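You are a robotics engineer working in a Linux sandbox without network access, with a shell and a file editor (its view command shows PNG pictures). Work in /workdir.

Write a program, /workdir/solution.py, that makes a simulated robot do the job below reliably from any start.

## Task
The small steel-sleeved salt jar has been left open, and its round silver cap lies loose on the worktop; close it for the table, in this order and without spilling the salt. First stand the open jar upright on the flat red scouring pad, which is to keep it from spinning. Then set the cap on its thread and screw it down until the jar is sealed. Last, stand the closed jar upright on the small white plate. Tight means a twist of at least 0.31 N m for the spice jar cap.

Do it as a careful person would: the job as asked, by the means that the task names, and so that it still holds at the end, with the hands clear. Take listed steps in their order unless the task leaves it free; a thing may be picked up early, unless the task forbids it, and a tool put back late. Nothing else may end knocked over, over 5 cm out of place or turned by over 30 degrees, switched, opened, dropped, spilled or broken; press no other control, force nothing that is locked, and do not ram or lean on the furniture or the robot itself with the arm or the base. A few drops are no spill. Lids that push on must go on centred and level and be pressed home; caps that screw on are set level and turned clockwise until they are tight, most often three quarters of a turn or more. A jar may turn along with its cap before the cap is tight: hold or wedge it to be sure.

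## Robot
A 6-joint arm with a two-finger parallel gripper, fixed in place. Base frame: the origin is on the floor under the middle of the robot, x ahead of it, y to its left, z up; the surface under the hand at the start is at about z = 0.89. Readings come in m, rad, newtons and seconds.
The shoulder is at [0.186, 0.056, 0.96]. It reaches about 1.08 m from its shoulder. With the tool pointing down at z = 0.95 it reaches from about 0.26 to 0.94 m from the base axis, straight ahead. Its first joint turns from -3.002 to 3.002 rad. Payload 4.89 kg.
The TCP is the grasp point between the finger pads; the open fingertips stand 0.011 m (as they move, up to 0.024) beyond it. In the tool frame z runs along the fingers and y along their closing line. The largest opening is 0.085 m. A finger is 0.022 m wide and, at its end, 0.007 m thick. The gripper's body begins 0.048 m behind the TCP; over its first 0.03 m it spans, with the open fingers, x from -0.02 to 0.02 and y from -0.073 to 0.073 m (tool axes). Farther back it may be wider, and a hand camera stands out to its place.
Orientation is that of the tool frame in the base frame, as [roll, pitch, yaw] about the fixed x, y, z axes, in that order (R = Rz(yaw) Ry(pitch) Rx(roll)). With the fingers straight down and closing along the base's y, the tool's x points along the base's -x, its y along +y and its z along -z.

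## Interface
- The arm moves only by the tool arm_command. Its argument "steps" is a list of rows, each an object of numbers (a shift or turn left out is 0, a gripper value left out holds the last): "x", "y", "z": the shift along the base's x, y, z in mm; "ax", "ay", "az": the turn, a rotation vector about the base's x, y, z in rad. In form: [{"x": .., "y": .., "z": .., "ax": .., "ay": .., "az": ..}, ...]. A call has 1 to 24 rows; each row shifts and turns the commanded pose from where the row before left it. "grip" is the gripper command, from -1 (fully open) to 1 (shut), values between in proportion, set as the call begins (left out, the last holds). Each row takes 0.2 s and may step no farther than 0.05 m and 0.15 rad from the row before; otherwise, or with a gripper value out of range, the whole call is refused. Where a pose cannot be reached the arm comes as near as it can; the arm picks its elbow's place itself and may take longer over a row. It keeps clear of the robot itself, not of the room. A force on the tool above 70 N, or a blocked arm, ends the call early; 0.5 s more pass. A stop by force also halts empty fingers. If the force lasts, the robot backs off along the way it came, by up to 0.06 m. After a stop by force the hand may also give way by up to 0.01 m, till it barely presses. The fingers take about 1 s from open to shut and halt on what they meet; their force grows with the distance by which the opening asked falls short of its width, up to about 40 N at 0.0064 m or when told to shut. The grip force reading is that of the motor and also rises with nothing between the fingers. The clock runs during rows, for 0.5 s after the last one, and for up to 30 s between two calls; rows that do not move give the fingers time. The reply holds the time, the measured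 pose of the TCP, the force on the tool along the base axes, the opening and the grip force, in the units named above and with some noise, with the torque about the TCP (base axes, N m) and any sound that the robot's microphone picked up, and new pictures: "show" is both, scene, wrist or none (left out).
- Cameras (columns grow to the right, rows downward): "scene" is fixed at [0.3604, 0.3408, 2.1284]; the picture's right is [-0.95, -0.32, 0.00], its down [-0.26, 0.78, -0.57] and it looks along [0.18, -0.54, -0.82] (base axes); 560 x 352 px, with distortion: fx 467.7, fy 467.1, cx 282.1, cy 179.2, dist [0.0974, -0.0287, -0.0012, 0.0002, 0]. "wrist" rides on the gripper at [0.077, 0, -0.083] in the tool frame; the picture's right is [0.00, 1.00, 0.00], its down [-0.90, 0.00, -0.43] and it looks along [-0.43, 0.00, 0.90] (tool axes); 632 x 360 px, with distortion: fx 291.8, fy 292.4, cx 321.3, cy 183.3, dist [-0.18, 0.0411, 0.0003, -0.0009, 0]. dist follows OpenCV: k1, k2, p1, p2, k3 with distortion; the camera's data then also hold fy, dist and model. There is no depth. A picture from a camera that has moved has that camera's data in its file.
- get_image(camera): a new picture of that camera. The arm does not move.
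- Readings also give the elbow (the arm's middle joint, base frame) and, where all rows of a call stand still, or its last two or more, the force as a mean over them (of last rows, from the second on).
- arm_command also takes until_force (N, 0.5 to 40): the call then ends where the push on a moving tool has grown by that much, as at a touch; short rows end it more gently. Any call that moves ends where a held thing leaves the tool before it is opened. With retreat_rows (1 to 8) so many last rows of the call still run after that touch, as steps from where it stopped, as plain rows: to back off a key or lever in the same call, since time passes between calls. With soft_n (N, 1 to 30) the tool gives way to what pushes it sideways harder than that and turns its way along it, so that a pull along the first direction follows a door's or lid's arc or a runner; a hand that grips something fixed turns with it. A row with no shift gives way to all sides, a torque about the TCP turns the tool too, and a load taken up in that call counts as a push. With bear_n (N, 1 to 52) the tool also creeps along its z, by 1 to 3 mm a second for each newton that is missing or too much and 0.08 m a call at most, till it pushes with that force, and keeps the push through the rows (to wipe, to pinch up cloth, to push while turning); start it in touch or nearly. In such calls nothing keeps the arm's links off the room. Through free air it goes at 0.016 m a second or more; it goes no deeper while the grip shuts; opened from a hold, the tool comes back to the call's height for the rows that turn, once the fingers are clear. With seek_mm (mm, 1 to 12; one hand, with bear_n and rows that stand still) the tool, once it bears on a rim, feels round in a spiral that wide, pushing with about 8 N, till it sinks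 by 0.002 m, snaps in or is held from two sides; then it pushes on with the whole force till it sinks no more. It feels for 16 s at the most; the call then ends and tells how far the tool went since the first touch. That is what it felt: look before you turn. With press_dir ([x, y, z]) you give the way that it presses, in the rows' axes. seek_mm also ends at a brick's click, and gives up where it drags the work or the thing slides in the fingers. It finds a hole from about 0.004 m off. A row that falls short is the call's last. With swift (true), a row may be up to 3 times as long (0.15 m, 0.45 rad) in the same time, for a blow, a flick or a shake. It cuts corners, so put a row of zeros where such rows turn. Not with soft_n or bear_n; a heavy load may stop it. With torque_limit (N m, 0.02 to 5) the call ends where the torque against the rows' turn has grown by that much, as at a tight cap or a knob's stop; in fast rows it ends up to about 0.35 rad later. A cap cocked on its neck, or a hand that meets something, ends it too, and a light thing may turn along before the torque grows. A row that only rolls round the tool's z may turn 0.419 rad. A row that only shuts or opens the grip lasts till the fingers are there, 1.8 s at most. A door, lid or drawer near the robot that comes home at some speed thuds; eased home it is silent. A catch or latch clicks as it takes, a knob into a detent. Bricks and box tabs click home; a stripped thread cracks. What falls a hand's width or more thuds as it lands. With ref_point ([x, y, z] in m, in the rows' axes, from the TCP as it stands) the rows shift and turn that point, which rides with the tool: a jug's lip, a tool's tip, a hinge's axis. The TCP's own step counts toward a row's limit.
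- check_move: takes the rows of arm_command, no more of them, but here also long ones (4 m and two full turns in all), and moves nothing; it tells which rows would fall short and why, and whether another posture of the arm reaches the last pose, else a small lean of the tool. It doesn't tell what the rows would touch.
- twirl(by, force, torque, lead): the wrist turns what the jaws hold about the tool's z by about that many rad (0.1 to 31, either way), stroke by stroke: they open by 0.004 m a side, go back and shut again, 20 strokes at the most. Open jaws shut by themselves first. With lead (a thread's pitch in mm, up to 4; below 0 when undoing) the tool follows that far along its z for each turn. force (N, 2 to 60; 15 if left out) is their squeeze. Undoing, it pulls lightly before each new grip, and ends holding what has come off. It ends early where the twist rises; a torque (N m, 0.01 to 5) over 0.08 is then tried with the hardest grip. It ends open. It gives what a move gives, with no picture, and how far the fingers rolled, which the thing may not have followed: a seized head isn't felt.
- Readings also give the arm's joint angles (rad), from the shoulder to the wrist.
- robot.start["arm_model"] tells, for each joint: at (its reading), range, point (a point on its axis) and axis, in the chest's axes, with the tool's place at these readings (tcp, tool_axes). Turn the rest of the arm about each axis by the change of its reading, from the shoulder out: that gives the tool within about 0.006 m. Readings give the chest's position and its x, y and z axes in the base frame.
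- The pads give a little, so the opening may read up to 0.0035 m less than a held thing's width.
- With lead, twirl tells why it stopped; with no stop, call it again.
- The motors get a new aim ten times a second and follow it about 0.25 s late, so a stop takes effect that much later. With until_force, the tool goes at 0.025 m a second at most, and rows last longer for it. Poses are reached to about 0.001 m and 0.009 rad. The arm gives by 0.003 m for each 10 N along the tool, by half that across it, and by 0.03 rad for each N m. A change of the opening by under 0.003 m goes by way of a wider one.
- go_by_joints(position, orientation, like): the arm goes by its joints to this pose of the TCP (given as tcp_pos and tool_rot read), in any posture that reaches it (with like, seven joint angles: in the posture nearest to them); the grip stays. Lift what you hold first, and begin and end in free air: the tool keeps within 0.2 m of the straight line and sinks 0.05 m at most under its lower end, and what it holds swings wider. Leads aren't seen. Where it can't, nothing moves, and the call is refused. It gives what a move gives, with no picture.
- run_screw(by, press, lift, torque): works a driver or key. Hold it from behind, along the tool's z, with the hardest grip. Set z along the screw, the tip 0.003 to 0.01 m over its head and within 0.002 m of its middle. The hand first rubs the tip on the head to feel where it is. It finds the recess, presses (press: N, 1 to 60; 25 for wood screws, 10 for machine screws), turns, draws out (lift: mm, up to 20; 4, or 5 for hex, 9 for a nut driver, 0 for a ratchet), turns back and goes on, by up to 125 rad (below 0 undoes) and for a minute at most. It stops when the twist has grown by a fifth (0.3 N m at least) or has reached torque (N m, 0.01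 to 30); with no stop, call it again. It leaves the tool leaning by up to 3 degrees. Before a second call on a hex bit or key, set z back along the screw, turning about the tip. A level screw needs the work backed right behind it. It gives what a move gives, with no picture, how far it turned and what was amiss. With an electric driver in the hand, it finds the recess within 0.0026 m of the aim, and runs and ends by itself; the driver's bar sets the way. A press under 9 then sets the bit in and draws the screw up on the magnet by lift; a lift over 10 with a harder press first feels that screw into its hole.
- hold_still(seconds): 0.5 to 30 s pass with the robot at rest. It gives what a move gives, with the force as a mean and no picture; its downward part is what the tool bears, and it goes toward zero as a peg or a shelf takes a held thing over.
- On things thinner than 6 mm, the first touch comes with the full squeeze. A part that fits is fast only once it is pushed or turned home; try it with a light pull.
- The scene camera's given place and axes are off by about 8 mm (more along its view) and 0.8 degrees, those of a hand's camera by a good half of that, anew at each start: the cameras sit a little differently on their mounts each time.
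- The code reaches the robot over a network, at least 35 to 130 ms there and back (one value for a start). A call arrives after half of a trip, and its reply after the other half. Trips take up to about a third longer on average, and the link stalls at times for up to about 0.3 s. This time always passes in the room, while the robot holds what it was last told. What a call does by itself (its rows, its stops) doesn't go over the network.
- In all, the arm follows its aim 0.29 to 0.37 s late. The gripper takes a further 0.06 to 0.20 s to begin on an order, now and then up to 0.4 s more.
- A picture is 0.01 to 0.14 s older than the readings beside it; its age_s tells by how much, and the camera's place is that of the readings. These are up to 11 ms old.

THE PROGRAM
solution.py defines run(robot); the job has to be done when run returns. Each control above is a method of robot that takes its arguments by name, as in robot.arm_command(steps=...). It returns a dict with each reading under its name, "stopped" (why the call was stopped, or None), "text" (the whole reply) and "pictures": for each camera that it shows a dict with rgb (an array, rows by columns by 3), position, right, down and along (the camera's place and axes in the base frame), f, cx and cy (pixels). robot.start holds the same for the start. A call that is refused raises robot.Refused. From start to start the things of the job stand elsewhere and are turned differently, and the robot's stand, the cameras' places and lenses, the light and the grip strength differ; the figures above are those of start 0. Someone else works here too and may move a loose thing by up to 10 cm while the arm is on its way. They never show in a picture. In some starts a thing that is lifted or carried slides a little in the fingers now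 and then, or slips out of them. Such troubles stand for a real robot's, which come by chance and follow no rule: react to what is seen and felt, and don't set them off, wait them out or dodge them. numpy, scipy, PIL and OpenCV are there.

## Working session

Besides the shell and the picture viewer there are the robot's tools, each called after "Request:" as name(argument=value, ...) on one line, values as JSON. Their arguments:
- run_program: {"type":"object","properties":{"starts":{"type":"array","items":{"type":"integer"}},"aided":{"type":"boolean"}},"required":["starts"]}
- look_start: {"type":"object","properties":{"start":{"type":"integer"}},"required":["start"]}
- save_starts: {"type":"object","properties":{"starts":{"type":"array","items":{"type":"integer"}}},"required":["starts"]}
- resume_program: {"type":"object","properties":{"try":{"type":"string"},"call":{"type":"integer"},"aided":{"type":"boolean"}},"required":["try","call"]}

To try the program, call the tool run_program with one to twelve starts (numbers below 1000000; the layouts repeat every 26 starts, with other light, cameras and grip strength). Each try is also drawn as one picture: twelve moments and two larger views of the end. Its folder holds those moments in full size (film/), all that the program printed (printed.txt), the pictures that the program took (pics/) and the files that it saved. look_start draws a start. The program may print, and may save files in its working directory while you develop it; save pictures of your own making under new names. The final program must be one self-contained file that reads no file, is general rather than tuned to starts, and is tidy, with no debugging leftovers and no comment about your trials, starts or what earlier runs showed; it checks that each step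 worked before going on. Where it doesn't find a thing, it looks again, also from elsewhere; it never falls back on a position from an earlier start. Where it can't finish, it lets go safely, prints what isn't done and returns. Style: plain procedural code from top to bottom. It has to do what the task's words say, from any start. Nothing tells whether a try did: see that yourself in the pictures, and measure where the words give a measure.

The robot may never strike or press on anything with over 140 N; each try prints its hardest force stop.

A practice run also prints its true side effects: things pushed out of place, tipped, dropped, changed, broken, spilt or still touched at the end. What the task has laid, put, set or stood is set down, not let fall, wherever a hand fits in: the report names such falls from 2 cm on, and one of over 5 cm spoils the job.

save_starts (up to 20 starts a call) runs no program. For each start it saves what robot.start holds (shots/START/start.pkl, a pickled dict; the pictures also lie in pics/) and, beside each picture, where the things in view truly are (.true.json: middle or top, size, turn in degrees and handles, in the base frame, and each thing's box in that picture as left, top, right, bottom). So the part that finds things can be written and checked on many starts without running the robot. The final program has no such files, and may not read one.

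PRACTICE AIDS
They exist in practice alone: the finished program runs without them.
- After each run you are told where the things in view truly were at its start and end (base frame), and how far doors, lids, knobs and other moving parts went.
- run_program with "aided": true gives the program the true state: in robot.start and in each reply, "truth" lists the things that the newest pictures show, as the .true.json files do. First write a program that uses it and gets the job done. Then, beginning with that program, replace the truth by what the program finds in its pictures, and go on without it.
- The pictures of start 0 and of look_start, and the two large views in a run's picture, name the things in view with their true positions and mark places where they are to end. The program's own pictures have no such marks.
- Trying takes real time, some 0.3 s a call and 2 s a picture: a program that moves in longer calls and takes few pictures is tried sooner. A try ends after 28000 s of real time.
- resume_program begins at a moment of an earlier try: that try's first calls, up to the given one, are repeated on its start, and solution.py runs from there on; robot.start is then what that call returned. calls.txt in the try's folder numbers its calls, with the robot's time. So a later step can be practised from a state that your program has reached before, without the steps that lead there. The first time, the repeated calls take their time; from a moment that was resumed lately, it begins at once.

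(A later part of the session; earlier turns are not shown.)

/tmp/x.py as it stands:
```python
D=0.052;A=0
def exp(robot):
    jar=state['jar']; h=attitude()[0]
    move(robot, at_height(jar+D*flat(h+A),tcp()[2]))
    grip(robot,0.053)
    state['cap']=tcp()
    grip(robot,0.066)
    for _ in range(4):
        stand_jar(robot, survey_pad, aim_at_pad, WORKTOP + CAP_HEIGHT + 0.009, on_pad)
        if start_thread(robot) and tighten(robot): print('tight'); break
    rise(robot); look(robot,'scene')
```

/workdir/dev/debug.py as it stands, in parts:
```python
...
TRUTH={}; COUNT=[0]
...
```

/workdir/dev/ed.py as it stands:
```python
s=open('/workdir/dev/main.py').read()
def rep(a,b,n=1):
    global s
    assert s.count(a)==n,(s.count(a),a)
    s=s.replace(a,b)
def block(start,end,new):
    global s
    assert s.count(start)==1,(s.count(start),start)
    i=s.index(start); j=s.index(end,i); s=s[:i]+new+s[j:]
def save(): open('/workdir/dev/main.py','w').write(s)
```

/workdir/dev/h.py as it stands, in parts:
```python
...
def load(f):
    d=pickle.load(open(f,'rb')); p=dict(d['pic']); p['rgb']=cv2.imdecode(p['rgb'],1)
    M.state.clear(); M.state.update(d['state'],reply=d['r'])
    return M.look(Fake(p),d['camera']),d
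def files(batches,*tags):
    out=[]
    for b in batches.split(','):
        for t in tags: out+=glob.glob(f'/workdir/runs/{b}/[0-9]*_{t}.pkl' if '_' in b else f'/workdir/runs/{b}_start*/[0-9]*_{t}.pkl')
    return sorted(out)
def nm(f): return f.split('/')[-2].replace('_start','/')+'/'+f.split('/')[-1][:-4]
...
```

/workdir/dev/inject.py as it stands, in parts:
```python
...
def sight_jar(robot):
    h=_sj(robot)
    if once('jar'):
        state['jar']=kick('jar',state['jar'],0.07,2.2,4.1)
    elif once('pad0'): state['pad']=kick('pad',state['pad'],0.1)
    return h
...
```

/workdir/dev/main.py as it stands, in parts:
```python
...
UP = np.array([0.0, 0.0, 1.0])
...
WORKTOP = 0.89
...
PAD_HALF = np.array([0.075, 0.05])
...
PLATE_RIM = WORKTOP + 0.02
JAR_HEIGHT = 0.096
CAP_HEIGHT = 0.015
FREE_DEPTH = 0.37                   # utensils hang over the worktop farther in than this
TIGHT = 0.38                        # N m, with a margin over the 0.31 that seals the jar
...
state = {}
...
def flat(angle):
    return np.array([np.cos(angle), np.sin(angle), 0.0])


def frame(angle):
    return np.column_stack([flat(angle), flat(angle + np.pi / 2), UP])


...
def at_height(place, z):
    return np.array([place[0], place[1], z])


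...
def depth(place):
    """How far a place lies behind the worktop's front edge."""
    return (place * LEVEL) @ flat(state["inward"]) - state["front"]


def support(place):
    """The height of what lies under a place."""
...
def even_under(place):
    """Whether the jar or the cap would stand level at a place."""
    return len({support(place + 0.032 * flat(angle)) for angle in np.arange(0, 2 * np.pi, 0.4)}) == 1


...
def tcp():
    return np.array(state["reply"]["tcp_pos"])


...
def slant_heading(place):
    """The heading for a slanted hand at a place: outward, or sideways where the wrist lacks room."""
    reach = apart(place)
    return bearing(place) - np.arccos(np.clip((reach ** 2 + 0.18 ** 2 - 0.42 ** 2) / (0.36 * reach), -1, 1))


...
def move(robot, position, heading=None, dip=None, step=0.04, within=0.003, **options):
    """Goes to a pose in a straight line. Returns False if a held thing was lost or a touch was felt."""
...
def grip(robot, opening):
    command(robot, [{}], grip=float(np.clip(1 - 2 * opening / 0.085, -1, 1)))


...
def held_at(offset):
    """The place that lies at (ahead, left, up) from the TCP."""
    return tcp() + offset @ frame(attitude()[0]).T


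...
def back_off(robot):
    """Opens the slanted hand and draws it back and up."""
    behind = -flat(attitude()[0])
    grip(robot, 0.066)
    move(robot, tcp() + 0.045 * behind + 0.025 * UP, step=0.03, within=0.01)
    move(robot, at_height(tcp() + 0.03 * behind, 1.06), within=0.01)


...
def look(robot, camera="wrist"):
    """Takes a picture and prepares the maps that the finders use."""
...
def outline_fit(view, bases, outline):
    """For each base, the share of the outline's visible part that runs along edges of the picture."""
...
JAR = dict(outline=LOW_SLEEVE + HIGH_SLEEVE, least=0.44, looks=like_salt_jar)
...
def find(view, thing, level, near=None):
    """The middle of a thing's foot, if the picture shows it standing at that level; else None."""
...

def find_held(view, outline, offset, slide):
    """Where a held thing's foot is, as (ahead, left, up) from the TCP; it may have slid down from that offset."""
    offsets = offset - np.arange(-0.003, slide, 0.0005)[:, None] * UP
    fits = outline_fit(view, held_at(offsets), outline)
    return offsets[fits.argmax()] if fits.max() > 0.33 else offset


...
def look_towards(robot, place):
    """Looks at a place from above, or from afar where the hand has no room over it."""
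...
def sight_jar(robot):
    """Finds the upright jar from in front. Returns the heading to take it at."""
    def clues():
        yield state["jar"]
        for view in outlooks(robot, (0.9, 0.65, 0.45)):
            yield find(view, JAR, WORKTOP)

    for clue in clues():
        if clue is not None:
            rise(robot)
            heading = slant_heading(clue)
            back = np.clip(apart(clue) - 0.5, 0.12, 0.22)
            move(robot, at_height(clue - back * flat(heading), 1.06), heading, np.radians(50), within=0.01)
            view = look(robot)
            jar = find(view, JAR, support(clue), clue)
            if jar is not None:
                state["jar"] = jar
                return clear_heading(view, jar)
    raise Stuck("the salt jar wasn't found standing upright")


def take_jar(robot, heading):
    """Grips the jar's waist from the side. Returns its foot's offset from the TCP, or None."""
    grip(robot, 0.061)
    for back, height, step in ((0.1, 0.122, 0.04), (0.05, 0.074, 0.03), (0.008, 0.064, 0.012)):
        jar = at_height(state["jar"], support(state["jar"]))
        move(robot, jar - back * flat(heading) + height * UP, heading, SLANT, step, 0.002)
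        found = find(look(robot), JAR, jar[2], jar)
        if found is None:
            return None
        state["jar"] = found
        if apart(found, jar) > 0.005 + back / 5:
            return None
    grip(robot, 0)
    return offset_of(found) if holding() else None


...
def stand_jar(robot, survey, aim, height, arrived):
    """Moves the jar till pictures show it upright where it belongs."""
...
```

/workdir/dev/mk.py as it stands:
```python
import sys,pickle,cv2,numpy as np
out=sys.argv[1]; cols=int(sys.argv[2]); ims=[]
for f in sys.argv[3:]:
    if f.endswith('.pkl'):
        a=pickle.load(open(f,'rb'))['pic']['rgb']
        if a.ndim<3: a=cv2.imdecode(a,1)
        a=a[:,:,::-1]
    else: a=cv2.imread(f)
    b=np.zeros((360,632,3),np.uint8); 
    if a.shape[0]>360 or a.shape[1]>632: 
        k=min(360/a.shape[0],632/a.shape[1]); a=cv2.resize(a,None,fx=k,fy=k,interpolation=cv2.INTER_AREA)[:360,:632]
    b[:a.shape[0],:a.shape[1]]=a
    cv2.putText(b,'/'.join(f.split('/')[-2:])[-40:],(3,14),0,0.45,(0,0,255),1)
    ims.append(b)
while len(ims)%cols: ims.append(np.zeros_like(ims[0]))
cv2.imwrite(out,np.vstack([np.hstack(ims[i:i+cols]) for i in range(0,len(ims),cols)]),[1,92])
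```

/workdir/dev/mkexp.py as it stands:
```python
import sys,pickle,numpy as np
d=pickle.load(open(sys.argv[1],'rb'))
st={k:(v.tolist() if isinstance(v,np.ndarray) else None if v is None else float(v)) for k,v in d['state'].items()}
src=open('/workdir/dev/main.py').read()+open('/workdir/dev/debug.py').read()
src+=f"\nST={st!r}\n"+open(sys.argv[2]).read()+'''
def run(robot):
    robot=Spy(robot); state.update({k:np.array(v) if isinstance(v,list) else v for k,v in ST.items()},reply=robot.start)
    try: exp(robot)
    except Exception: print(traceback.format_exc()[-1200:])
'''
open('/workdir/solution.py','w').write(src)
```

Request:
run_program(starts=[35,37,38,40,41,43], aided=true)

```text
start 35: the program ran to its end; ended at 329 s after 193 calls; force stops 0; side effects: none; picture: runs/026_start35/film.png
truly, at the start (base frame, m): rock salt jar middle [1.019, -0.105, 0.938], turned 143.0 degrees; scouring pad middle [0.423, -0.173, 0.895], turned 47.0 degrees; side plate middle [0.69, -0.538, 0.9], turned -139.0 degrees; spice jar cap middle [0.59, -0.13, 0.897], turned -90.0 degrees
truly, at the end (base frame, m): rock salt jar middle [0.689, -0.539, 0.944], turned 125.0 degrees; scouring pad middle [0.425, -0.174, 0.895], turned 46.0 degrees; side plate middle [0.69, -0.538, 0.9], turned -138.0 degrees; spice jar cap middle [0.689, -0.539, 1.0], turned -31.0 degrees; wooden spatula middle [0.845, -0.295, 1.285], turned -38.0 degrees; rubber glove middle [0.84, -0.549, 1.285], its own corners [[0.772, -0.511, 1.217], [0.775, -0.53, 1.226], [0.899, -0.584, 1.149], [0.875, -0.557, 1.449]], 15% lying open; cotton glove middle [0.835, -0.434, 1.342], its own corners [[0.781, -0.384, 1.339], [0.797, -0.415, 1.267], [0.872, -0.476, 1.265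], [0.861, -0.447, 1.436]], 22% lying open; wide turner middle [0.846, -0.244, 1.32], turned -38.0 degrees; palm scrubber middle [0.836, -0.332, 1.36], turned -150.0 degrees; rubber glove middle [0.862, -0.536, 1.285], its own corners [[0.796, -0.494, 1.217], [0.827, -0.529, 1.448], [0.926, -0.561, 1.149], [0.905, -0.543, 1.234]], 16% lying open; palm scrubber middle [0.854, -0.363, 1.352], turned -150.0 degrees; cotton glove middle [0.867, -0.43, 1.342], its own corners [[0.83, -0.388, 1.265], [0.841, -0.417, 1.436], [0.921, -0.48, 1.339], [0.905, -0.449, 1.267]], 23% lying open; narrow turner middle [0.844, -0.199, 1.327], turned -38.0 degrees
truly, parts that move: pepper mill head turns from 0 (shut) to 360 (open) degrees: 0 at the start, 0 to 0 on the way, 0 at the end; sesame mill head turns from 0 (shut) to 360 (open) degrees: -0 at the start, -0 to -0 on the way, -0 at the end; strip light switch turns from -5 (shut) to 5 (open) degrees: 5 at the start, 5 to 5 on the way, 5 at the end; small tongs arm turns from 0 (shut) to 3 (open) degrees: -0 at the start, -0 to -0 on the way, -0 at the end
The jar is closed and stands on the plate.

start 37: the program ran to its end; ended at 263 s after 172 calls; force stops 0; side effects: none; picture: runs/026_start37/film.png
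truly, at the start (base frame, m): rock salt jar middle [1.011, -0.009, 0.938], turned -22.0 degrees; scouring pad middle [0.743, -0.123, 0.895], turned -12.0 degrees; side plate middle [0.677, -0.573, 0.9], turned 106.0 degrees; spice jar cap middle [0.59, -0.08, 0.897], turned -90.0 degrees; wooden spatula middle [0.845, -0.245, 1.285], turned -38.0 degrees; wide turner middle [0.846, -0.194, 1.32], turned -38.0 degrees; narrow turner middle [0.844, -0.149, 1.327], turned -38.0 degrees; serving spoon middle [0.846, -0.101, 1.323], turned -38.0 degrees; ladle middle [0.843, -0.064, 1.326], turned -38.0 degrees; palm scrubber middle [0.836, -0.282, 1.36], turned -150.0 degrees; palm scrubber middle [0.854, -0.313, 1.352], turned -150.0 degrees; mug middle [0.68, 0.12, 0.937], turned 110.0 degrees; cotton glove middle [0.835, -0.384, 1.342], its own corners [[0.781, -0.334, 1.339], [0.797, -0.365, 1.267], [0.872, -0.426, 1.265], [0.861, -0.397, 1.436]], 22% lying open
truly, at the end (base frame, m): rock salt jar middle [0.678, -0.575, 0.944], turned -58.0 degrees; scouring pad middle [0.744, -0.124, 0.895], turned -13.0 degrees; side plate middle [0.677, -0.573, 0.9], turned 106.0 degrees; spice jar cap middle [0.678, -0.575, 1.0], turned 84.0 degrees; rubber glove middle [0.84, -0.5, 1.285], its own corners [[0.772, -0.461, 1.217], [0.775, -0.48, 1.226], [0.899, -0.534, 1.149], [0.875, -0.508, 1.449]], 15% lying open; rubber glove middle [0.862, -0.487, 1.285], its own corners [[0.796, -0.444, 1.217], [0.827, -0.479, 1.448], [0.926, -0.512, 1.149], [0.905, -0.494, 1.234]], 16% lying open; cotton glove middle [0.835, -0.384, 1.342], its own corners [[0.781, -0.334, 1.339], [0.797, -0.365, 1.267], [0.872, -0.426, 1.265], [0.861, -0.397, 1.436]], 22% lying open; wooden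 spatula middle [0.845, -0.245, 1.285], turned -38.0 degrees; palm scrubber middle [0.854, -0.313, 1.352], turned -150.0 degrees; palm scrubber middle [0.836, -0.282, 1.36], turned -150.0 degrees
truly, parts that move: pepper mill head turns from 0 (shut) to 360 (open) degrees: 0 at the start, 0 to 0 on the way, 0 at the end; sesame mill head turns from 0 (shut) to 360 (open) degrees: -0 at the start, -0 to -0 on the way, -0 at the end; strip light switch turns from -5 (shut) to 5 (open) degrees: 5 at the start, 5 to 5 on the way, 5 at the end; downlight switch turns from -5 (shut) to 5 (open) degrees: 5 at the start, 5 to 5 on the way, 5 at the end; cutlery drawer slides from 0 (shut) to 420 (open) mm: 0 at the start, 0 to 0 on the way, 0 at the end; small tongs arm turns from 0 (shut) to 3 (open) degrees: -0 at the start, -0 to -0 on the way, -0 at the end
The jar is closed and stands on the plate.

start 38: the program ran to its end; ended at 291 s after 197 calls; force stops 0; side effects: none; picture: runs/026_start38/film.png
truly, at the start (base frame, m): rock salt jar middle [0.907, -0.086, 0.938], turned 111.0 degrees; scouring pad middle [0.71, -0.176, 0.895], turned -3.0 degrees; side plate middle [0.673, -0.535, 0.9], turned 125.0 degrees; wooden spatula middle [0.795, -0.295, 1.285], turned -38.0 degrees; palm scrubber middle [0.786, -0.332, 1.36], turned -150.0 degrees; wide turner middle [0.796, -0.244, 1.32], turned -38.0 degrees; cotton glove middle [0.785, -0.434, 1.342], its own corners [[0.731, -0.384, 1.339], [0.747, -0.415, 1.267], [0.822, -0.476, 1.265], [0.811, -0.447, 1.436]], 22% lying open; spice jar cap middle [0.54, -0.13, 0.897], turned -90.0 degrees; narrow turner middle [0.794, -0.199, 1.327], turned -38.0 degrees; cotton glove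 middle [0.817, -0.43, 1.342], its own corners [[0.78, -0.388, 1.265], [0.791, -0.417, 1.436], [0.871, -0.48, 1.339], [0.855, -0.449, 1.267]], 23% lying open; serving spoon middle [0.796, -0.151, 1.323], turned -38.0 degrees; rubber glove middle [0.79, -0.55, 1.285], its own corners [[0.722, -0.511, 1.217], [0.725, -0.53, 1.226], [0.849, -0.584, 1.149], [0.825, -0.558, 1.449]], 15% lying open; rubber glove middle [0.812, -0.537, 1.285], its own corners [[0.746, -0.494, 1.217], [0.777, -0.529, 1.448], [0.876, -0.562, 1.149], [0.855, -0.544, 1.234]], 16% lying open; ladle middle [0.793, -0.114, 1.326], turned -38.0 degrees
truly, at the end (base frame, m): rock salt jar middle [0.675, -0.535, 0.944], turned 83.0 degrees; scouring pad middle [0.714, -0.175, 0.895], turned -4.0 degrees; side plate middle [0.673, -0.535, 0.9], turned 125.0 degrees; spice jar cap middle [0.675, -0.535, 1.0], turned 89.0 degrees; wooden spatula middle [0.795, -0.295, 1.285], turned -38.0 degrees; rubber glove middle [0.79, -0.55, 1.285], its own corners [[0.722, -0.511, 1.217], [0.725, -0.53, 1.226], [0.849, -0.584, 1.149], [0.825, -0.558, 1.449]], 15% lying open; wide turner middle [0.796, -0.244, 1.32], turned -38.0 degrees; cotton glove middle [0.785, -0.434, 1.342], its own corners [[0.731, -0.384, 1.339], [0.747, -0.415, 1.267], [0.822, -0.476, 1.265], [0.811, -0.447, 1.436]], 22% lying open; palm scrubber middle [0.786, -0.332, 1.36], turned -150.0 degrees; rubber glove middle [0.812, -0.537, 1.285], its own corners [[0.746, -0.494, 1.217], [0.777, -0.529, 1.448], [0.876, -0.562, 1.149], [0.855, -0.544, 1.234]], 16% lying open; cotton glove middle [0.817, -0.43, 1.342], its own corners [[0.78, -0.388, 1.265], [0.791, -0.417, 1.436], [0.871, -0.48, 1.339], [0.855, -0.449, 1.267]], 23% lying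 open; narrow turner middle [0.794, -0.199, 1.327], turned -38.0 degrees; sesame mill head middle [0.94, -0.307, 1.053], turned to -0.0 degrees (shut 0.0, open 360.0); slotted wooden block middle [0.93, -0.475, 0.985], turned -90.0 degrees; serving spoon middle [0.796, -0.151, 1.323], turned -38.0 degrees
truly, parts that move: pepper mill head turns from 0 (shut) to 360 (open) degrees: 0 at the start, 0 to 0 on the way, 0 at the end; sesame mill head turns from 0 (shut) to 360 (open) degrees: -0 at the start, -0 to -0 on the way, -0 at the end
The jar is closed and stands on the plate.

start 40: the program ran to its end; ended at 265 s after 173 calls; force stops 0; side effects: none; picture: runs/026_start40/film.png
truly, at the start (base frame, m): rock salt jar middle [0.894, -0.072, 0.938], turned -24.0 degrees; scouring pad middle [0.674, -0.284, 0.895], turned 19.0 degrees; side plate middle [0.727, -0.572, 0.9], turned -172.0 degrees; ladle middle [0.793, -0.114, 1.326], turned -38.0 degrees; serving spoon middle [0.796, -0.151, 1.323], turned -38.0 degrees; narrow turner middle [0.794, -0.199, 1.327], turned -38.0 degrees; wide turner middle [0.796, -0.244, 1.32], turned -38.0 degrees; wooden spatula middle [0.795, -0.295, 1.285], turned -38.0 degrees; spice jar cap middle [0.54, -0.13, 0.897], turned -90.0 degrees; mug middle [0.63, 0.07, 0.937], turned 110.0 degrees; palm scrubber middle [0.786, -0.332, 1.36], turned -150.0 degrees
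truly, at the end (base frame, m): rock salt jar middle [0.728, -0.57, 0.944], turned -41.0 degrees; scouring pad middle [0.676, -0.284, 0.895], turned 18.0 degrees; side plate middle [0.727, -0.572, 0.9], turned -172.0 degrees; spice jar cap middle [0.728, -0.57, 1.0], turned 15.0 degrees; rubber glove middle [0.79, -0.549, 1.285], its own corners [[0.722, -0.511, 1.217], [0.725, -0.53, 1.226], [0.849, -0.584, 1.149], [0.825, -0.557, 1.449]], 15% lying open; wooden spatula middle [0.795, -0.295, 1.285], turned -38.0 degrees; rubber glove middle [0.812, -0.536, 1.285], its own corners [[0.746, -0.494, 1.217], [0.777, -0.529, 1.448], [0.876, -0.561, 1.149], [0.855, -0.543, 1.234]], 16% lying open; cotton glove middle [0.785, -0.434, 1.342], its own corners [[0.731, -0.384, 1.339], [0.747, -0.415, 1.267], [0.822, -0.476, 1.265], [0.811, -0.447, 1.436]], 22% lying open; palm scrubber middle [0.786, -0.332, 1.36], turned -150.0 degrees; wide turner middle [0.796, -0.244, 1.32], turned -38.0 degrees; cotton glove middle [0.817, -0.43, 1.342], its own corners [[0.78, -0.388, 1.265], [0.791, -0.417, 1.436], [0.871, -0.48, 1.339], [0.855, -0.449, 1.267]], 23% lying open; slotted wooden block middle [0.93, -0.475, 0.985], turned -90.0 degrees; sesame mill head middle [0.94, -0.306, 1.053], turned to -0.0 degrees (shut 0.0, open 360.0); narrow turner middle [0.794, -0.199, 1.327], turned -38.0 degrees; sesame mill middle [0.94, -0.306, 0.959], turned -90.0 degrees; pepper mill head middle [0.94, -0.238, 1.053], turned to 0.0 degrees (shut 0.0, open 360.0)
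truly, parts that move: pepper mill head turns from 0 (shut) to 360 (open) degrees: 0 at the start, 0 to 0 on the way, 0 at the end; sesame mill head turns from 0 (shut) to 360 (open) degrees: -0 at the start, -0 to -0 on the way, -0 at the end
The jar is closed and stands on the plate.

start 41: the program ran to its end; ended at 258 s after 178 calls; force stops 0; side effects: none; picture: runs/026_start41/film.png
truly, at the start (base frame, m): rock salt jar middle [0.956, -0.061, 0.938], turned -68.0 degrees; scouring pad middle [0.752, -0.184, 0.895], turned -52.0 degrees; side plate middle [0.528, -0.589, 0.9], turned 34.0 degrees; wide turner middle [0.846, -0.244, 1.32], turned -38.0 degrees; wooden spatula middle [0.845, -0.295, 1.285], turned -38.0 degrees; narrow turner middle [0.844, -0.199, 1.327], turned -38.0 degrees; spice jar cap middle [0.59, -0.13, 0.897], turned -90.0 degrees; palm scrubber middle [0.836, -0.332, 1.36], turned -150.0 degrees; serving spoon middle [0.846, -0.151, 1.323], turned -38.0 degrees; ladle middle [0.843, -0.114, 1.326], turned -38.0 degrees; palm scrubber middle [0.854, -0.363, 1.352], turned -150.0 degrees; cotton glove middle [0.835, -0.434, 1.342], its own corners [[0.781, -0.384, 1.339], [0.797, -0.415, 1.267], [0.872, -0.476, 1.265], [0.861, -0.447, 1.436]], 22% lying open; cotton glove middle [0.867, -0.43, 1.342], its own corners [[0.83, -0.388, 1.265], [0.841, -0.417, 1.436], [0.921, -0.48, 1.339], [0.905, -0.449, 1.267]], 23% lying open
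truly, at the end (base frame, m): rock salt jar middle [0.528, -0.591, 0.944], turned -104.0 degrees; scouring pad middle [0.754, -0.183, 0.895], turned -52.0 degrees; side plate middle [0.528, -0.589, 0.9], turned 34.0 degrees; spice jar cap middle [0.528, -0.591, 1.0], turned 85.0 degrees
truly, parts that move: pepper mill head turns from 0 (shut) to 360 (open) degrees: 0 at the start, 0 to 0 on the way, 0 at the end; sesame mill head turns from 0 (shut) to 360 (open) degrees: -0 at the start, -0 to -0 on the way, -0 at the end; strip light switch turns from -5 (shut) to 5 (open) degrees: 5 at the start, 5 to 5 on the way, 5 at the end; small tongs arm turns from 0 (shut) to 3 (open) degrees: -0 at the start, -0 to -0 on the way, -0 at the end
The jar is closed and stands on the plate.

start 43: the program ran to its end; ended at 277 s after 188 calls; force stops 0; side effects: none; picture: runs/026_start43/film.png
truly, at the start (base frame, m): rock salt jar middle [0.904, -0.149, 0.938], turned 67.0 degrees; scouring pad middle [0.684, -0.314, 0.895], turned 132.0 degrees; side plate middle [0.614, -0.63, 0.9], turned -49.0 degrees
truly, at the end (base frame, m): rock salt jar middle [0.616, -0.63, 0.944], turned 24.0 degrees; scouring pad middle [0.686, -0.316, 0.895], turned 131.0 degrees; side plate middle [0.614, -0.63, 0.9], turned -49.0 degrees; spice jar cap middle [0.616, -0.63, 1.0], turned 120.0 degrees; wooden spatula middle [0.795, -0.345, 1.285], turned -38.0 degrees; rubber glove middle [0.79, -0.599, 1.285], its own corners [[0.722, -0.561, 1.217], [0.725, -0.58, 1.226], [0.849, -0.634, 1.149], [0.825, -0.607, 1.449]], 15% lying open; cotton glove middle [0.785, -0.484, 1.342], its own corners [[0.731, -0.434, 1.339], [0.747, -0.465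, 1.267], [0.822, -0.526, 1.265], [0.811, -0.497, 1.436]], 22% lying open; rubber glove middle [0.812, -0.586, 1.285], its own corners [[0.746, -0.544, 1.217], [0.777, -0.579, 1.448], [0.876, -0.611, 1.149], [0.855, -0.593, 1.234]], 16% lying open; palm scrubber middle [0.786, -0.382, 1.36], turned -150.0 degrees; palm scrubber middle [0.804, -0.413, 1.352], turned -150.0 degrees; wide turner middle [0.796, -0.294, 1.32], turned -38.0 degrees; cotton glove middle [0.817, -0.48, 1.342], its own corners [[0.78, -0.438, 1.265], [0.791, -0.467, 1.436], [0.871, -0.53, 1.339], [0.855, -0.499, 1.267]], 23% lying open
truly, parts that move: pepper mill head turns from 0 (shut) to 360 (open) degrees: 0 at the start, 0 to 0 on the way, 0 at the end; sesame mill head turns from 0 (shut) to 360 (open) degrees: -0 at the start, -0 to -0 on the way, -0 at the end; cutlery drawer slides from 0 (shut) to 420 (open) mm: 0 at the start, 0 to 0 on the way, 0 at the end; small tongs arm turns from 0 (shut) to 3 (open) degrees: -0 at the start, -0 to -0 on the way, -0 at the end
The jar is closed and stands on the plate.
```

```bash
cd /workdir; python3 dev/sum.py 026; grep INJECT runs/026_start*/log.txt | cut -d/ -f2- | cut -c1-110
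```

```text
026_start35 t=329.1 pics=64 ang=258.0 Gj Gc Gc TQ16 TQ3 Gj
026_start37 t=262.9 pics=58 ang=262.0 Gj Gc Gc TQ17 TQ3 Gj
026_start38 t=290.5 pics=66 ang=259.0 Gj Gc Gc TQ16 TQ3 Gj touch@53 Gj
026_start40 t=264.9 pics=59 ang=258.0 Gj Gc Gc TQ17 TQ3 Gj
026_start41 t=258.2 pics=58 ang=259.0 Gj Gc Gc TQ17 TQ3 Gj
026_start43 t=277.0 pics=64 ang=262.0 Gj Gc Gc TQ17 TQ3 Gj touch@50 Gj slid5@57
026_start35/log.txt:    INJECT jar 1.0193 -0.1044 0.8900 -> 0.9505 -0.0918 0.8900
026_start35/log.txt:    INJECT pad 0.4229 -0.1732 3.9731 -> 0.3624 -0.0936 3.9731
026_start35/log.txt:    INJECT cap 0.5905 -0.1310 0.8900 -> 0.5143 -0.1788 0.8900
026_start35/log.txt:    INJECT mouth 0.4251 -0.1764 0.8990 -> 0.4103 -0.1287 0.8990
026_start35/log.txt:    INJECT plate 0.6917 -0.5380 0.8900 -> 0.7898 -0.5576 0.8900
026_start37/log.txt:    INJECT jar 1.0110 -0.0097 0.8900 -> 0.9568 -0.0540 0.8900
026_start37/log.txt:    INJECT pad 0.7424 -0.1230 2.9282 -> 0.7246 -0.2214 2.9282
026_start37/log.txt:    INJECT cap 0.5902 -0.0797 0.8900 -> 0.5883 0.0103 0.8900
026_start37/log.txt:    INJECT mouth 0.7235 -0.1219 0.8990 -> 0.6762 -0.1380 0.8990
026_start37/log.txt:    INJECT plate 0.6771 -0.5753 0.8900 -> 0.5782 -0.5897 0.8900
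026_start38/log.txt:    INJECT jar 0.9103 -0.0868 0.8900 -> 0.8563 -0.1314 0.8900
026_start38/log.txt:    INJECT pad 0.7098 -0.1766 3.0816 -> 0.6221 -0.2246 3.0816
026_start38/log.txt:    INJECT cap 0.5392 -0.1302 0.8900 -> 0.5289 -0.2196 0.8900
026_start38/log.txt:    INJECT mouth 0.6761 -0.1769 0.8990 -> 0.6917 -0.1294 0.8990
026_start38/log.txt:    INJECT plate 0.6732 -0.5361 0.8900 -> 0.7505 -0.4727 0.8900
026_start40/log.txt:    INJECT jar 0.8976 -0.0724 0.8900 -> 0.8394 -0.1114 0.8900
026_start40/log.txt:    INJECT pad 0.6739 -0.2834 0.3291 -> 0.6169 -0.2012 0.3291
026_start40/log.txt:    INJECT cap 0.5411 -0.1297 0.8900 -> 0.5092 -0.2138 0.8900
026_start40/log.txt:    INJECT mouth 0.6738 -0.2828 0.8990 -> 0.6238 -0.2829 0.8990
026_start40/log.txt:    INJECT plate 0.7291 -0.5737 0.8900 -> 0.6748 -0.4897 0.8900
026_start41/log.txt:    INJECT jar 0.9618 -0.0606 0.8900 -> 0.8981 -0.0897 0.8900
026_start41/log.txt:    INJECT pad 0.7523 -0.1831 2.2441 -> 0.7801 -0.2792 2.2441
026_start41/log.txt:    INJECT cap 0.5901 -0.1284 0.8900 -> 0.6790 -0.1424 0.8900
026_start41/log.txt:    INJECT mouth 0.7252 -0.1687 0.8990 -> 0.7572 -0.2071 0.8990
026_start41/log.txt:    INJECT plate 0.5297 -0.5898 0.8900 -> 0.5398 -0.6893 0.8900
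026_start43/log.txt:    INJECT jar 0.9066 -0.1498 0.8900 -> 0.8563 -0.1984 0.8900
026_start43/log.txt:    INJECT pad 0.6838 -0.3136 2.3085 -> 0.7833 -0.3035 2.3085
026_start43/log.txt:    INJECT cap 0.5410 -0.1804 0.8900 -> 0.5837 -0.2596 0.8900
026_start43/log.txt:    INJECT mouth 0.6729 -0.3083 0.8990 -> 0.6606 -0.2598 0.8990
026_start43/log.txt:    INJECT plate 0.6156 -0.6307 0.8900 -> 0.5443 -0.7007 0.8900
```

```bash
cd /workdir; ls runs | tail -4; tail -5 solution.py; for s in 38 43; do grep -A3 -B6 -E 'carry.m.*stopped' runs/026_start$s/log.txt | cut -c1-165; echo; done
```

```text
026_start38
026_start40
026_start41
026_start43
    if once('plate'): state['plate']=kick('plate',state['plate'],0.1)
def locate(robot,name,finder,*g):
    p=_loc(robot,name,finder,*g)
    if name=='cap' and g and once('cap'): p=kick('cap',p,0.09)
    return p
234.2 carry.m n5 | 0.6717 -0.1767 0.9841 | -0.460 0.733 | F -0.2 0.3 -1.9 Tz 0.01 w 0.0492 g 38.1 q7 -0.03 
    T jar 0.679 -0.180 0.969 100.0 0
    T pad 0.712 -0.177 0.895 -4.0 0
    T cap 0.679 -0.180 1.025 106.0 0
  pic 53 carry wrist
     find_held JAR 0.0071 0.0000 -0.0633 fit 0.59
236.3 carry.m n9 | 0.6777 -0.1951 0.9839 | -0.426 0.730 | F -0.1 -0.4 -0.5 Tz 0.0 w 0.0502 g 0.3 q7 -0.082 stopped in row 4: the force on the tool changed by as much
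237.6 back_off.g n1 | 0.6778 -0.1951 0.9839 | -0.425 0.730 | F 0.0 -0.4 0.5 Tz 0.0 w 0.0665 g 0.1 q7 -0.082 
239.0 back_off.m n3 | 0.6372 -0.1746 1.0087 | -0.425 0.728 | F 0.2 0.3 0.0 Tz 0.02 w 0.0665 g 0.0 q7 -0.089 
240.4 back_off.m n3 | 0.6075 -0.1635 1.0597 | -0.425 0.739 | F 0.4 0.4 0.8 Tz -0.01 w 0.0665 g 0.1 q7 -0.098 

220.8 carry.m n5 | 0.6668 -0.3065 0.9841 | -0.553 0.733 | F 0.0 -0.3 -1.7 Tz 0.0 w 0.0467 g 35.1 q7 -0.106 
    T jar 0.674 -0.311 0.968 40.0 0
    T pad 0.685 -0.315 0.895 132.0 0
    T cap 0.674 -0.311 1.024 136.0 0
  pic 50 carry wrist
     find_held JAR 0.0068 -0.0000 -0.0642 fit 0.58
223.5 carry.m n10 | 0.6552 -0.3408 0.9851 | -0.560 0.734 | F -1.0 -0.3 0.2 Tz -0.01 w 0.0491 g 0.2 q7 -0.143 stopped in row 7: the force on the tool changed by as mu
224.8 back_off.g n1 | 0.6552 -0.3407 0.9844 | -0.560 0.734 | F 0.0 0.4 0.0 Tz 0.01 w 0.0664 g 0.0 q7 -0.145 
226.2 back_off.m n3 | 0.6169 -0.3164 1.0097 | -0.560 0.734 | F 0.1 -0.6 -0.8 Tz 0.0 w 0.0664 g 0.0 q7 -0.159 
227.6 back_off.m n3 | 0.5914 -0.2996 1.0606 | -0.560 0.734 | F 0.4 0.2 0.8 Tz 0.03 w 0.0664 g 0.0 q7 -0.169 
```

```bash
cd /workdir; grep -n -E 'pic [0-9]+ carry|take_jar.g' runs/021_start27/log.txt | cut -c1-140; grep -E ' 1(5|6)[0-9]\.' runs/021_start27/calls.txt | head -30
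```

```text
40:31.3 take_jar.g n1 | 0.6919 -0.0684 1.0590 | -0.108 0.874 | F 0.0 0.0 -0.3 Tz -0.02 w 0.0613 g 0.1 q7 -0.222 
50:40.4 take_jar.g n1 | 0.9015 -0.0887 0.9540 | -0.196 0.733 | F 0.1 -0.1 -0.3 Tz 0.01 w 0.047 g 28.1 q7 -0.058 
54:  pic 16 carry wrist
59:  pic 17 carry wrist
64:  pic 18 carry wrist
69:  pic 19 carry wrist
74:  pic 20 carry wrist
79:  pic 21 carry wrist
84:  pic 22 carry wrist
89:  pic 23 carry wrist
162:153.2 take_jar.g n1 | 0.4962 -0.2405 1.0613 | -0.502 0.873 | F -0.1 0.7 -0.1 Tz 0.02 w 0.0616 g 0.0 q7 -0.316 
172:161.2 take_jar.g n1 | 0.5940 -0.2956 0.9635 | -0.593 0.731 | F 0.2 0.1 0.7 Tz -0.01 w 0.048 g 27.4 q7 -0.127 
177:  pic 37 carry wrist
182:  pic 38 carry wrist
187:  pic 39 carry wrist
192:  pic 40 carry wrist
198:  pic 41 carry wrist
204:  pic 42 carry wrist
93 151.2 s arm_command
94 151.2 s get_image
95 153.2 s arm_command
96 154.6 s arm_command
97 154.7 s get_image
98 156.5 s arm_command
99 156.6 s get_image
100 158.7 s arm_command
101 158.8 s get_image
102 161.2 s arm_command
103 163.0 s arm_command
104 163.1 s get_image
105 166.6 s arm_command
106 166.7 s get_image
```

```bash
cd /workdir; cat > dev/x3.py <<'E'
def exp(robot):
    offset=np.array([0.005,0,-0.064]); pad=state['pad']
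    for n,(axis,sign,e,z) in enumerate(CASES):
        if n:
            stand_jar(robot, survey_pad, aim_at_pad, 0.914, on_pad)
            offset=take_jar(robot,sight_jar(robot)); pad=state['pad']
        d=frame(pad[2])[:,axis]; d=d*np.sign(d@[-0.3,-1,0])*sign
        goal=at_height(pad+d*(PAD_HALF[axis]+e),z); h=slant_heading(goal)
        move(robot,at_height(tcp(),z-offset[2]),step=0.006)
        move(robot,goal-frame(h)@offset,h,step=0.008)
        grip(robot,0.0515)
        look(robot); a=TRUTH['jar']['tilt']
        state['jar']=held_at(offset)
        back_off(robot)
        look_towards(robot,goal)
        print(n,axis,sign,e,z,'tilt',a,TRUTH['jar']['tilt'],TRUTH['jar']['centre'],flush=True)
    stand_jar(robot, survey_pad, aim_at_pad, 0.914, on_pad); print('ok')
E
(echo 'CASES=[(1,1,0.018,0.92),(1,1,0.008,0.92),(1,1,0.002,0.92),(0,1,0.008,0.92),(0,-1,0.008,0.92)]'; cat dev/x3.py) > /tmp/x.py; python3 dev/mkexp.py runs/021_start27/37_carry.pkl /tmp/x.py
```

```text
(no output)
```

Request:
resume_program(try="021_start27", call=104, aided=true)

```text
start 27: the program ran to its end; ended at 333 s after 105 calls; force stops 0; side effects: none; picture: runs/027_start27/film.png
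truly, at the start (base frame, m): rock salt jar middle [0.907, -0.091, 0.938], turned 92.0 degrees; scouring pad middle [0.598, -0.296, 0.895], turned 175.0 degrees; side plate middle [0.414, -0.532, 0.9], turned -15.0 degrees
truly, at the end (base frame, m): rock salt jar middle [0.598, -0.365, 0.942], turned 68.0 degrees; scouring pad middle [0.605, -0.286, 0.894], turned 174.0 degrees; side plate middle [0.414, -0.532, 0.9], turned -15.0 degrees; cereal bowl middle [0.64, 0.27, 0.921], turned -90.0 degrees; kitchen scale middle [0.69, 0.46, 0.899], turned -90.0 degrees
truly, parts that move: pepper mill head turns from 0 (shut) to 360 (open) degrees: 0 at the start, 0 to 0 on the way, 0 at the end; sesame mill head turns from 0 (shut) to 360 (open) degrees: -0 at the start, -0 to -0 on the way, -0 at the end; kitchen scale tare button slides from 0 (shut) to 2 (open) mm: -0 at the start, -0 to -0 on the way, -0 at the end; kettle switch turns from 0 (shut) to 14 (open) degrees: 0 at the start, 0 to 0 on the way, 0 at the end; kettle lid turns from 0 (shut) to 82 (open) degrees: -0 at the start, -0 to -0 on the way, -0 at the end; strip light switch turns from -5 (shut) to 5 (open) degrees: 5 at the start, 5 to 5 on the way, 5 at the end; downlight switch turns from -5 (shut) to 5 (open) degrees: 5 at the start, 5 to 5 on the way, 5 at the end
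0 1 1 0.018 0.92 tilt 9 11 [0.598, -0.365, 0.942]
Traceback (most recent call last):
  File "solution.py", line 916, in run
    try: exp(robot)
         ~~~^^^^^^^
  File "solution.py", line 900, in exp
    stand_jar(robot, survey_pad, aim_at_pad, 0.914, on_pad)
    ~~~~~~~~~^^^^^^^^^^^^^^^^^^^^^^^^^^^^^^^^^^^^^^^^^^^^^^
  File "solution.py", line 628, in stand_jar
    heading = sight_jar(robot)
  File "solution.py", line 549, in sight_jar
    raise Stuck("the salt jar wasn't found standing upright")
<run_path>.Stuck: the salt jar wasn't found standing upright
```

```bash
cd /workdir; cut -c1-150 runs/027_start27/log.txt | head -40; cd runs/027_start27; ls | head -12; python3 ../../dev/mk.py /tmp/a.jpg 2 01_*.pkl 02_*.pkl 03_*.pkl 04_*.pkl
```

```text
164.3 exp.m n2 | 0.5948 -0.2959 0.9838 | -0.592 0.737 | F 0.1 -0.1 -1.5 Tz 0.01 w 0.0479 g 27.3 q7 -0.131 
167.1 exp.m n10 | 0.5870 -0.3620 0.9841 | -0.595 0.733 | F -0.1 -1.0 -1.6 Tz -0.01 w 0.0479 g 27.1 q7 -0.208 
168.5 exp.g n1 | 0.5870 -0.3620 0.9841 | -0.593 0.733 | F -0.4 -0.1 1.5 Tz 0.0 w 0.0516 g 1.1 q7 -0.208 
    T jar 0.598 -0.363 0.943 69.0 9
    T pad 0.605 -0.287 0.894 174.0 0
    T plate 0.414 -0.532 0.900 -15.0 0
    T cap 0.597 -0.371 0.998 164.0 9
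    T pcorn 0.933 -0.183 0.938 -90.0 0
  pic 1 exp wrist
170.0 back_off.g n1 | 0.5870 -0.3620 0.9841 | -0.593 0.733 | F 0.1 -0.4 0.2 Tz -0.01 w 0.066 g 0.0 q7 -0.208 
171.4 back_off.m n3 | 0.5500 -0.3368 1.0092 | -0.593 0.733 | F 1.2 -0.1 -0.2 Tz -0.03 w 0.066 g 0.0 q7 -0.232 
172.8 back_off.m n3 | 0.5244 -0.3200 1.0601 | -0.592 0.739 | F -0.5 -0.4 0.1 Tz 0.03 w 0.066 g 0.1 q7 -0.257 
174.8 look_towards.m n6 | 0.4898 -0.2936 1.1206 | -0.599 1.281 | F -0.5 -0.6 0.1 Tz 0.0 w 0.066 g 0.0 q7 -0.288 
    T jar 0.598 -0.365 0.942 68.0 11
    T pad 0.605 -0.286 0.894 174.0 0
    T cap 0.596 -0.376 0.997 163.0 11
  pic 2 look_towards wrist
176.3 look_towards.m n3 | 0.5148 -0.2503 1.1190 | -0.505 1.353 | F 0.0 -0.4 -0.1 Tz 0.01 w 0.066 g 0.1 q7 -0.281 
  pic 3 look_towards wrist
     find_pad  0.6061 -0.2863 3.0515 
178.6 sight_jar.m n6 | 0.4732 -0.2833 1.0608 | -0.602 0.871 | F -0.3 0.2 0.7 Tz -0.01 w 0.066 g 0.1 q7 -0.309 
  pic 4 sight_jar wrist
     find JAR None fit 0.45
181.5 look_towards.m n9 | 0.5794 0.0005 1.1193 | -0.007 1.014 | F -0.9 -0.1 -0.3 Tz -0.04 w 0.066 g 0.1 q7 -0.291 
  pic 5 look_towards wrist
     find JAR None fit 0.66
184.9 look_towards.m n8 | 0.5157 -0.2503 1.1207 | -0.497 1.011 | F -0.5 0.0 -0.3 Tz -0.02 w 0.066 g 0.1 q7 -0.305 
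  pic 6 look_towards wrist
     find JAR None fit 0.78
189.3 look_towards.m n14 | 0.5160 0.2488 1.1184 | 0.497 1.018 | F 0.3 0.2 -0.9 Tz -0.02 w 0.066 g 0.1 q7 -0.298 
  pic 7 look_towards wrist
     find JAR 0.7419 0.6917 0.8900 fit 0.56
192.7 sight_jar.m n9 | 0.5869 0.5354 1.0608 | 0.793 0.869 | F 0.1 -0.7 -0.4 Tz 0.02 w 0.066 g 0.1 q7 -0.176 
  pic 8 sight_jar wrist
     find JAR None fit 0.49
197.4 look_towards.m n18 | 0.5633 -0.1281 1.1199 | -0.249 1.014 | F 0.2 0.0 -0.3 Tz 0.02 w 0.066 g 0.1 q7 -0.302 
  pic 9 look_towards wrist
     find JAR 0.6005 -0.3715 0.8900 fit 0.46
200.2 sight_jar.m n6 | 0.4723 -0.2843 1.0581 | -0.599 0.869 | F 1.1 -0.5 0.1 Tz 0.0 w 0.066 g 0.1 q7 -0.318 
  pic 10 sight_jar wrist
01_exp.pkl
02_look_towards.pkl
03_look_towards.pkl
04_sight_jar.pkl
05_look_towards.pkl
06_look_towards.pkl
07_look_towards.pkl
08_sight_jar.pkl
09_look_towards.pkl
10_sight_jar.pkl
11_look_towards.pkl
12_look_towards.pkl
```

View /tmp/a.jpg

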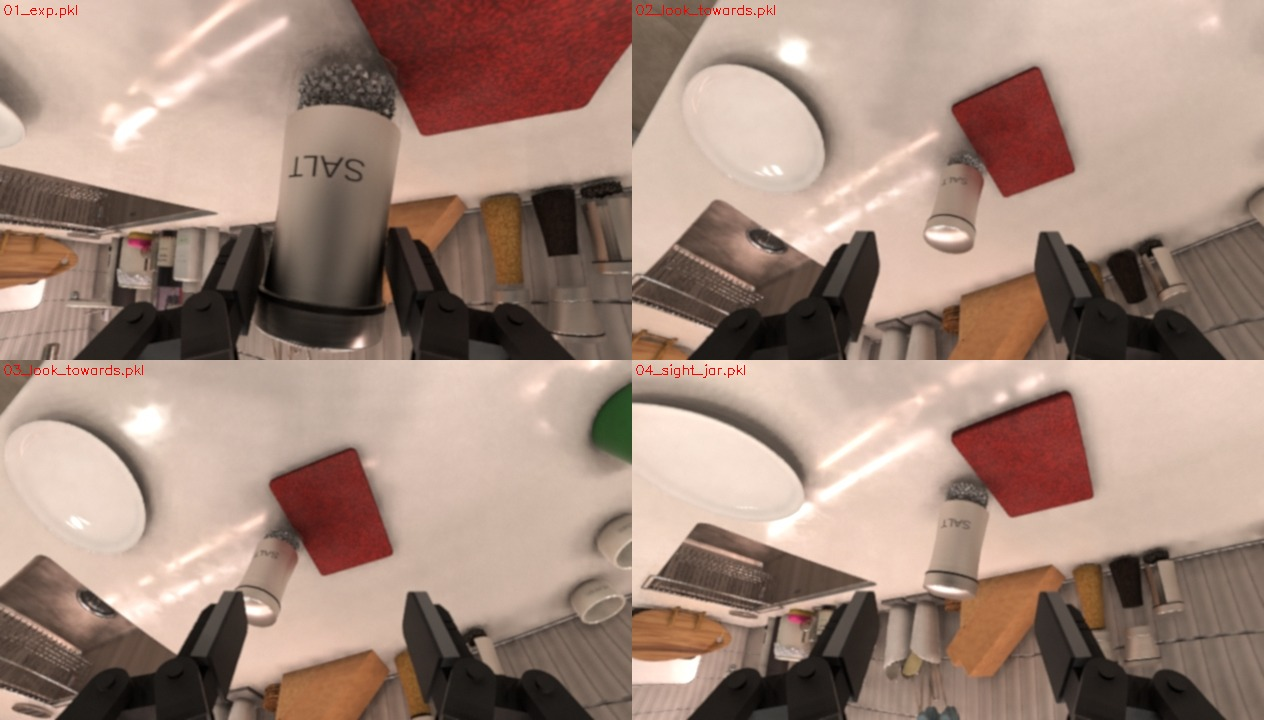

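```bash
cd /workdir/dev; cp main.py main_v3.py; python3 - <<'E'
from ed import *
rep('''JAR_HEIGHT = 0.096
''','''JAR_HEIGHT = 0.096
JAR_WAIST = 0.064
''')
rep('''def find_held(view, outline, offset, slide):''','''def find_jar(view, near):
    """The foot of the jar near a place, or None. For a jar that leans on an edge, the spot under its waist."""
    found = find(view, JAR, support(near), near)
    if found is not None:
        return found
    best, pivot = 0, at_height(near, WORKTOP + JAR_WAIST + 0.004)
    for turn in [tilt * flat(way) for tilt in (0.19, 0.33) for way in np.arange(0, 2 * np.pi, np.pi / 6)]:
        lean = Rotation.from_rotvec(turn).as_matrix()
        righted = dict(view, origin=pivot + (view["origin"] - pivot) @ lean, axes=lean.T @ view["axes"])
        foot = find(righted, JAR, pivot[2] - JAR_WAIST, near)
        if foot is not None and not even_under(pivot + lean @ (foot - pivot)):
            fit = outline_fit(righted, foot[None], JAR["outline"])[0]
            if fit > best:
                best, found = fit, at_height(pivot + lean @ (foot + JAR_WAIST * UP - pivot), WORKTOP)
    return found


def find_held(view, outline, offset, slide):''')
rep('''            jar = find(view, JAR, support(clue), clue)
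''','''            jar = find_jar(view, clue)
''')
rep('''    grip(robot, 0.061)
    for back, height, step in ((0.1, 0.122, 0.04), (0.05, 0.074, 0.03), (0.008, 0.064, 0.012)):''','''    grip(robot, 0.061 if depth(state["jar"]) > 0.5 else 0.075)
    for back, height, step in ((0.1, 0.122, 0.04), (0.05, 0.074, 0.03), (0.008, JAR_WAIST, 0.012)):''')
rep('''        found = find(look(robot), JAR, jar[2], jar)
''','''        found = find_jar(look(robot), jar)
''')
save()
E
python3 - <<'E'
from h import *
import time
for f in files('027_start27','sight_jar','look_towards')[:12]:
    v,d=load(f); t=time.time(); near=np.array([0.591,-0.365,0.89])
    print(nm(f),M.find(v,M.JAR,0.89,near),M.find_jar(v,near),round(time.time()-t,1))
E
```

```text
027/27/02_look_towards None [ 0.59771146 -0.36867823  0.89      ] 3.9
027/27/03_look_towards None [ 0.59655058 -0.36808203  0.89      ] 3.7
027/27/04_sight_jar None [ 0.59837823 -0.36882959  0.89      ] 3.3
027/27/05_look_towards None None 1.9
027/27/06_look_towards None [ 0.59887546 -0.37027486  0.89      ] 3.9
027/27/07_look_towards None None 1.0
027/27/08_sight_jar None None 0.7
027/27/09_look_towards [ 0.60053673 -0.37150711  0.89      ] [ 0.60053673 -0.37150711  0.89      ] 0.2
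027/27/10_sight_jar None [ 0.59771136 -0.36822605  0.89      ] 4.2
027/27/11_look_towards None [ 0.59680018 -0.36717566  0.89      ] 3.6
027/27/12_look_towards None None 1.3
027/27/13_look_towards None None 0.7
```

```bash
cd /workdir; (echo 'CASES=[(1,1,0.018,0.92),(1,1,0.008,0.92),(1,1,0.002,0.92),(0,1,0.008,0.92),(0,-1,0.008,0.92)]'; cat dev/x3.py) > /tmp/x.py; python3 dev/mkexp.py runs/021_start27/37_carry.pkl /tmp/x.py
```

```text
(no output)
```

Request:
resume_program(try="021_start27", call=104, aided=true)

```text
start 27: the program ran to its end; ended at 358 s after 103 calls; force stops 0; side effects: shaker is still touched; picture: runs/028_start27/film.png
truly, at the start (base frame, m): rock salt jar middle [0.907, -0.091, 0.938], turned 92.0 degrees; scouring pad middle [0.598, -0.296, 0.895], turned 175.0 degrees; side plate middle [0.414, -0.532, 0.9], turned -15.0 degrees
truly, at the end (base frame, m): rock salt jar middle [0.599, -0.282, 0.952], turned 83.0 degrees; scouring pad middle [0.601, -0.284, 0.895], turned 173.0 degrees; side plate middle [0.414, -0.532, 0.9], turned -15.0 degrees; spice jar cap middle [0.604, -0.287, 1.007], turned 178.0 degrees; mug middle [0.63, 0.07, 0.937], turned 110.0 degrees; sesame mill middle [0.94, -0.306, 0.959], turned -90.0 degrees; pepper mill middle [0.94, -0.238, 0.959], turned -90.0 degrees; spice jar cap middle [0.933, -0.183, 0.994], turned -90.0 degrees; peppercorn jar middle [0.933, -0.183, 0.938], turned -90.0 degrees; sesame mill head middle [0.94, -0.306, 1.053], turned to -0.0 degrees (shut 0.0, open 360.0); pepper mill head middle [0.94, -0.238, 1.053], turned to 0.0 degrees (shut 0.0, open 360.0); wooden spatula middle [0.795, -0.295, 1.285], turned -38.0 degrees; wide turner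 middle [0.796, -0.244, 1.32], turned -38.0 degrees; slotted wooden block middle [0.93, -0.475, 0.985], turned -90.0 degrees; narrow turner middle [0.794, -0.199, 1.327], turned -38.0 degrees; sesame pinch pot middle [0.81, 0.06, 0.913], turned -90.0 degrees
truly, parts that move: sesame mill head turns from 0 (shut) to 360 (open) degrees: -0 at the start, -0 to -0 on the way, -0 at the end; pepper mill head turns from 0 (shut) to 360 (open) degrees: 0 at the start, 0 to 0 on the way, 0 at the end
0 1 1 0.018 0.92 tilt 8 12 [0.599, -0.365, 0.942]
1 1 1 0.008 0.92 tilt 0 15 [0.596, -0.354, 0.943]
Traceback (most recent call last):
  File "solution.py", line 934, in run
    try: exp(robot)
         ~~~^^^^^^^
  File "solution.py", line 918, in exp
    stand_jar(robot, survey_pad, aim_at_pad, 0.914, on_pad)
    ~~~~~~~~~^^^^^^^^^^^^^^^^^^^^^^^^^^^^^^^^^^^^^^^^^^^^^^
  File "solution.py", line 651, in stand_jar
    state["jar"] = carry(robot, offset, aim, height)
                   ~~~~~^^^^^^^^^^^^^^^^^^^^^^^^^^^^
  File "solution.py", line 631, in carry
    set_down(robot, offset, support(held_at(offset)))
    ~~~~~~~~^^^^^^^^^^^^^^^^^^^^^^^^^^^^^^^^^^^^^^^^^
  File "solution.py", line 639, in set_down
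    raise Stuck("the jar met nothing to stand on")
<run_path>.Stuck: the jar met nothing to stand on
```

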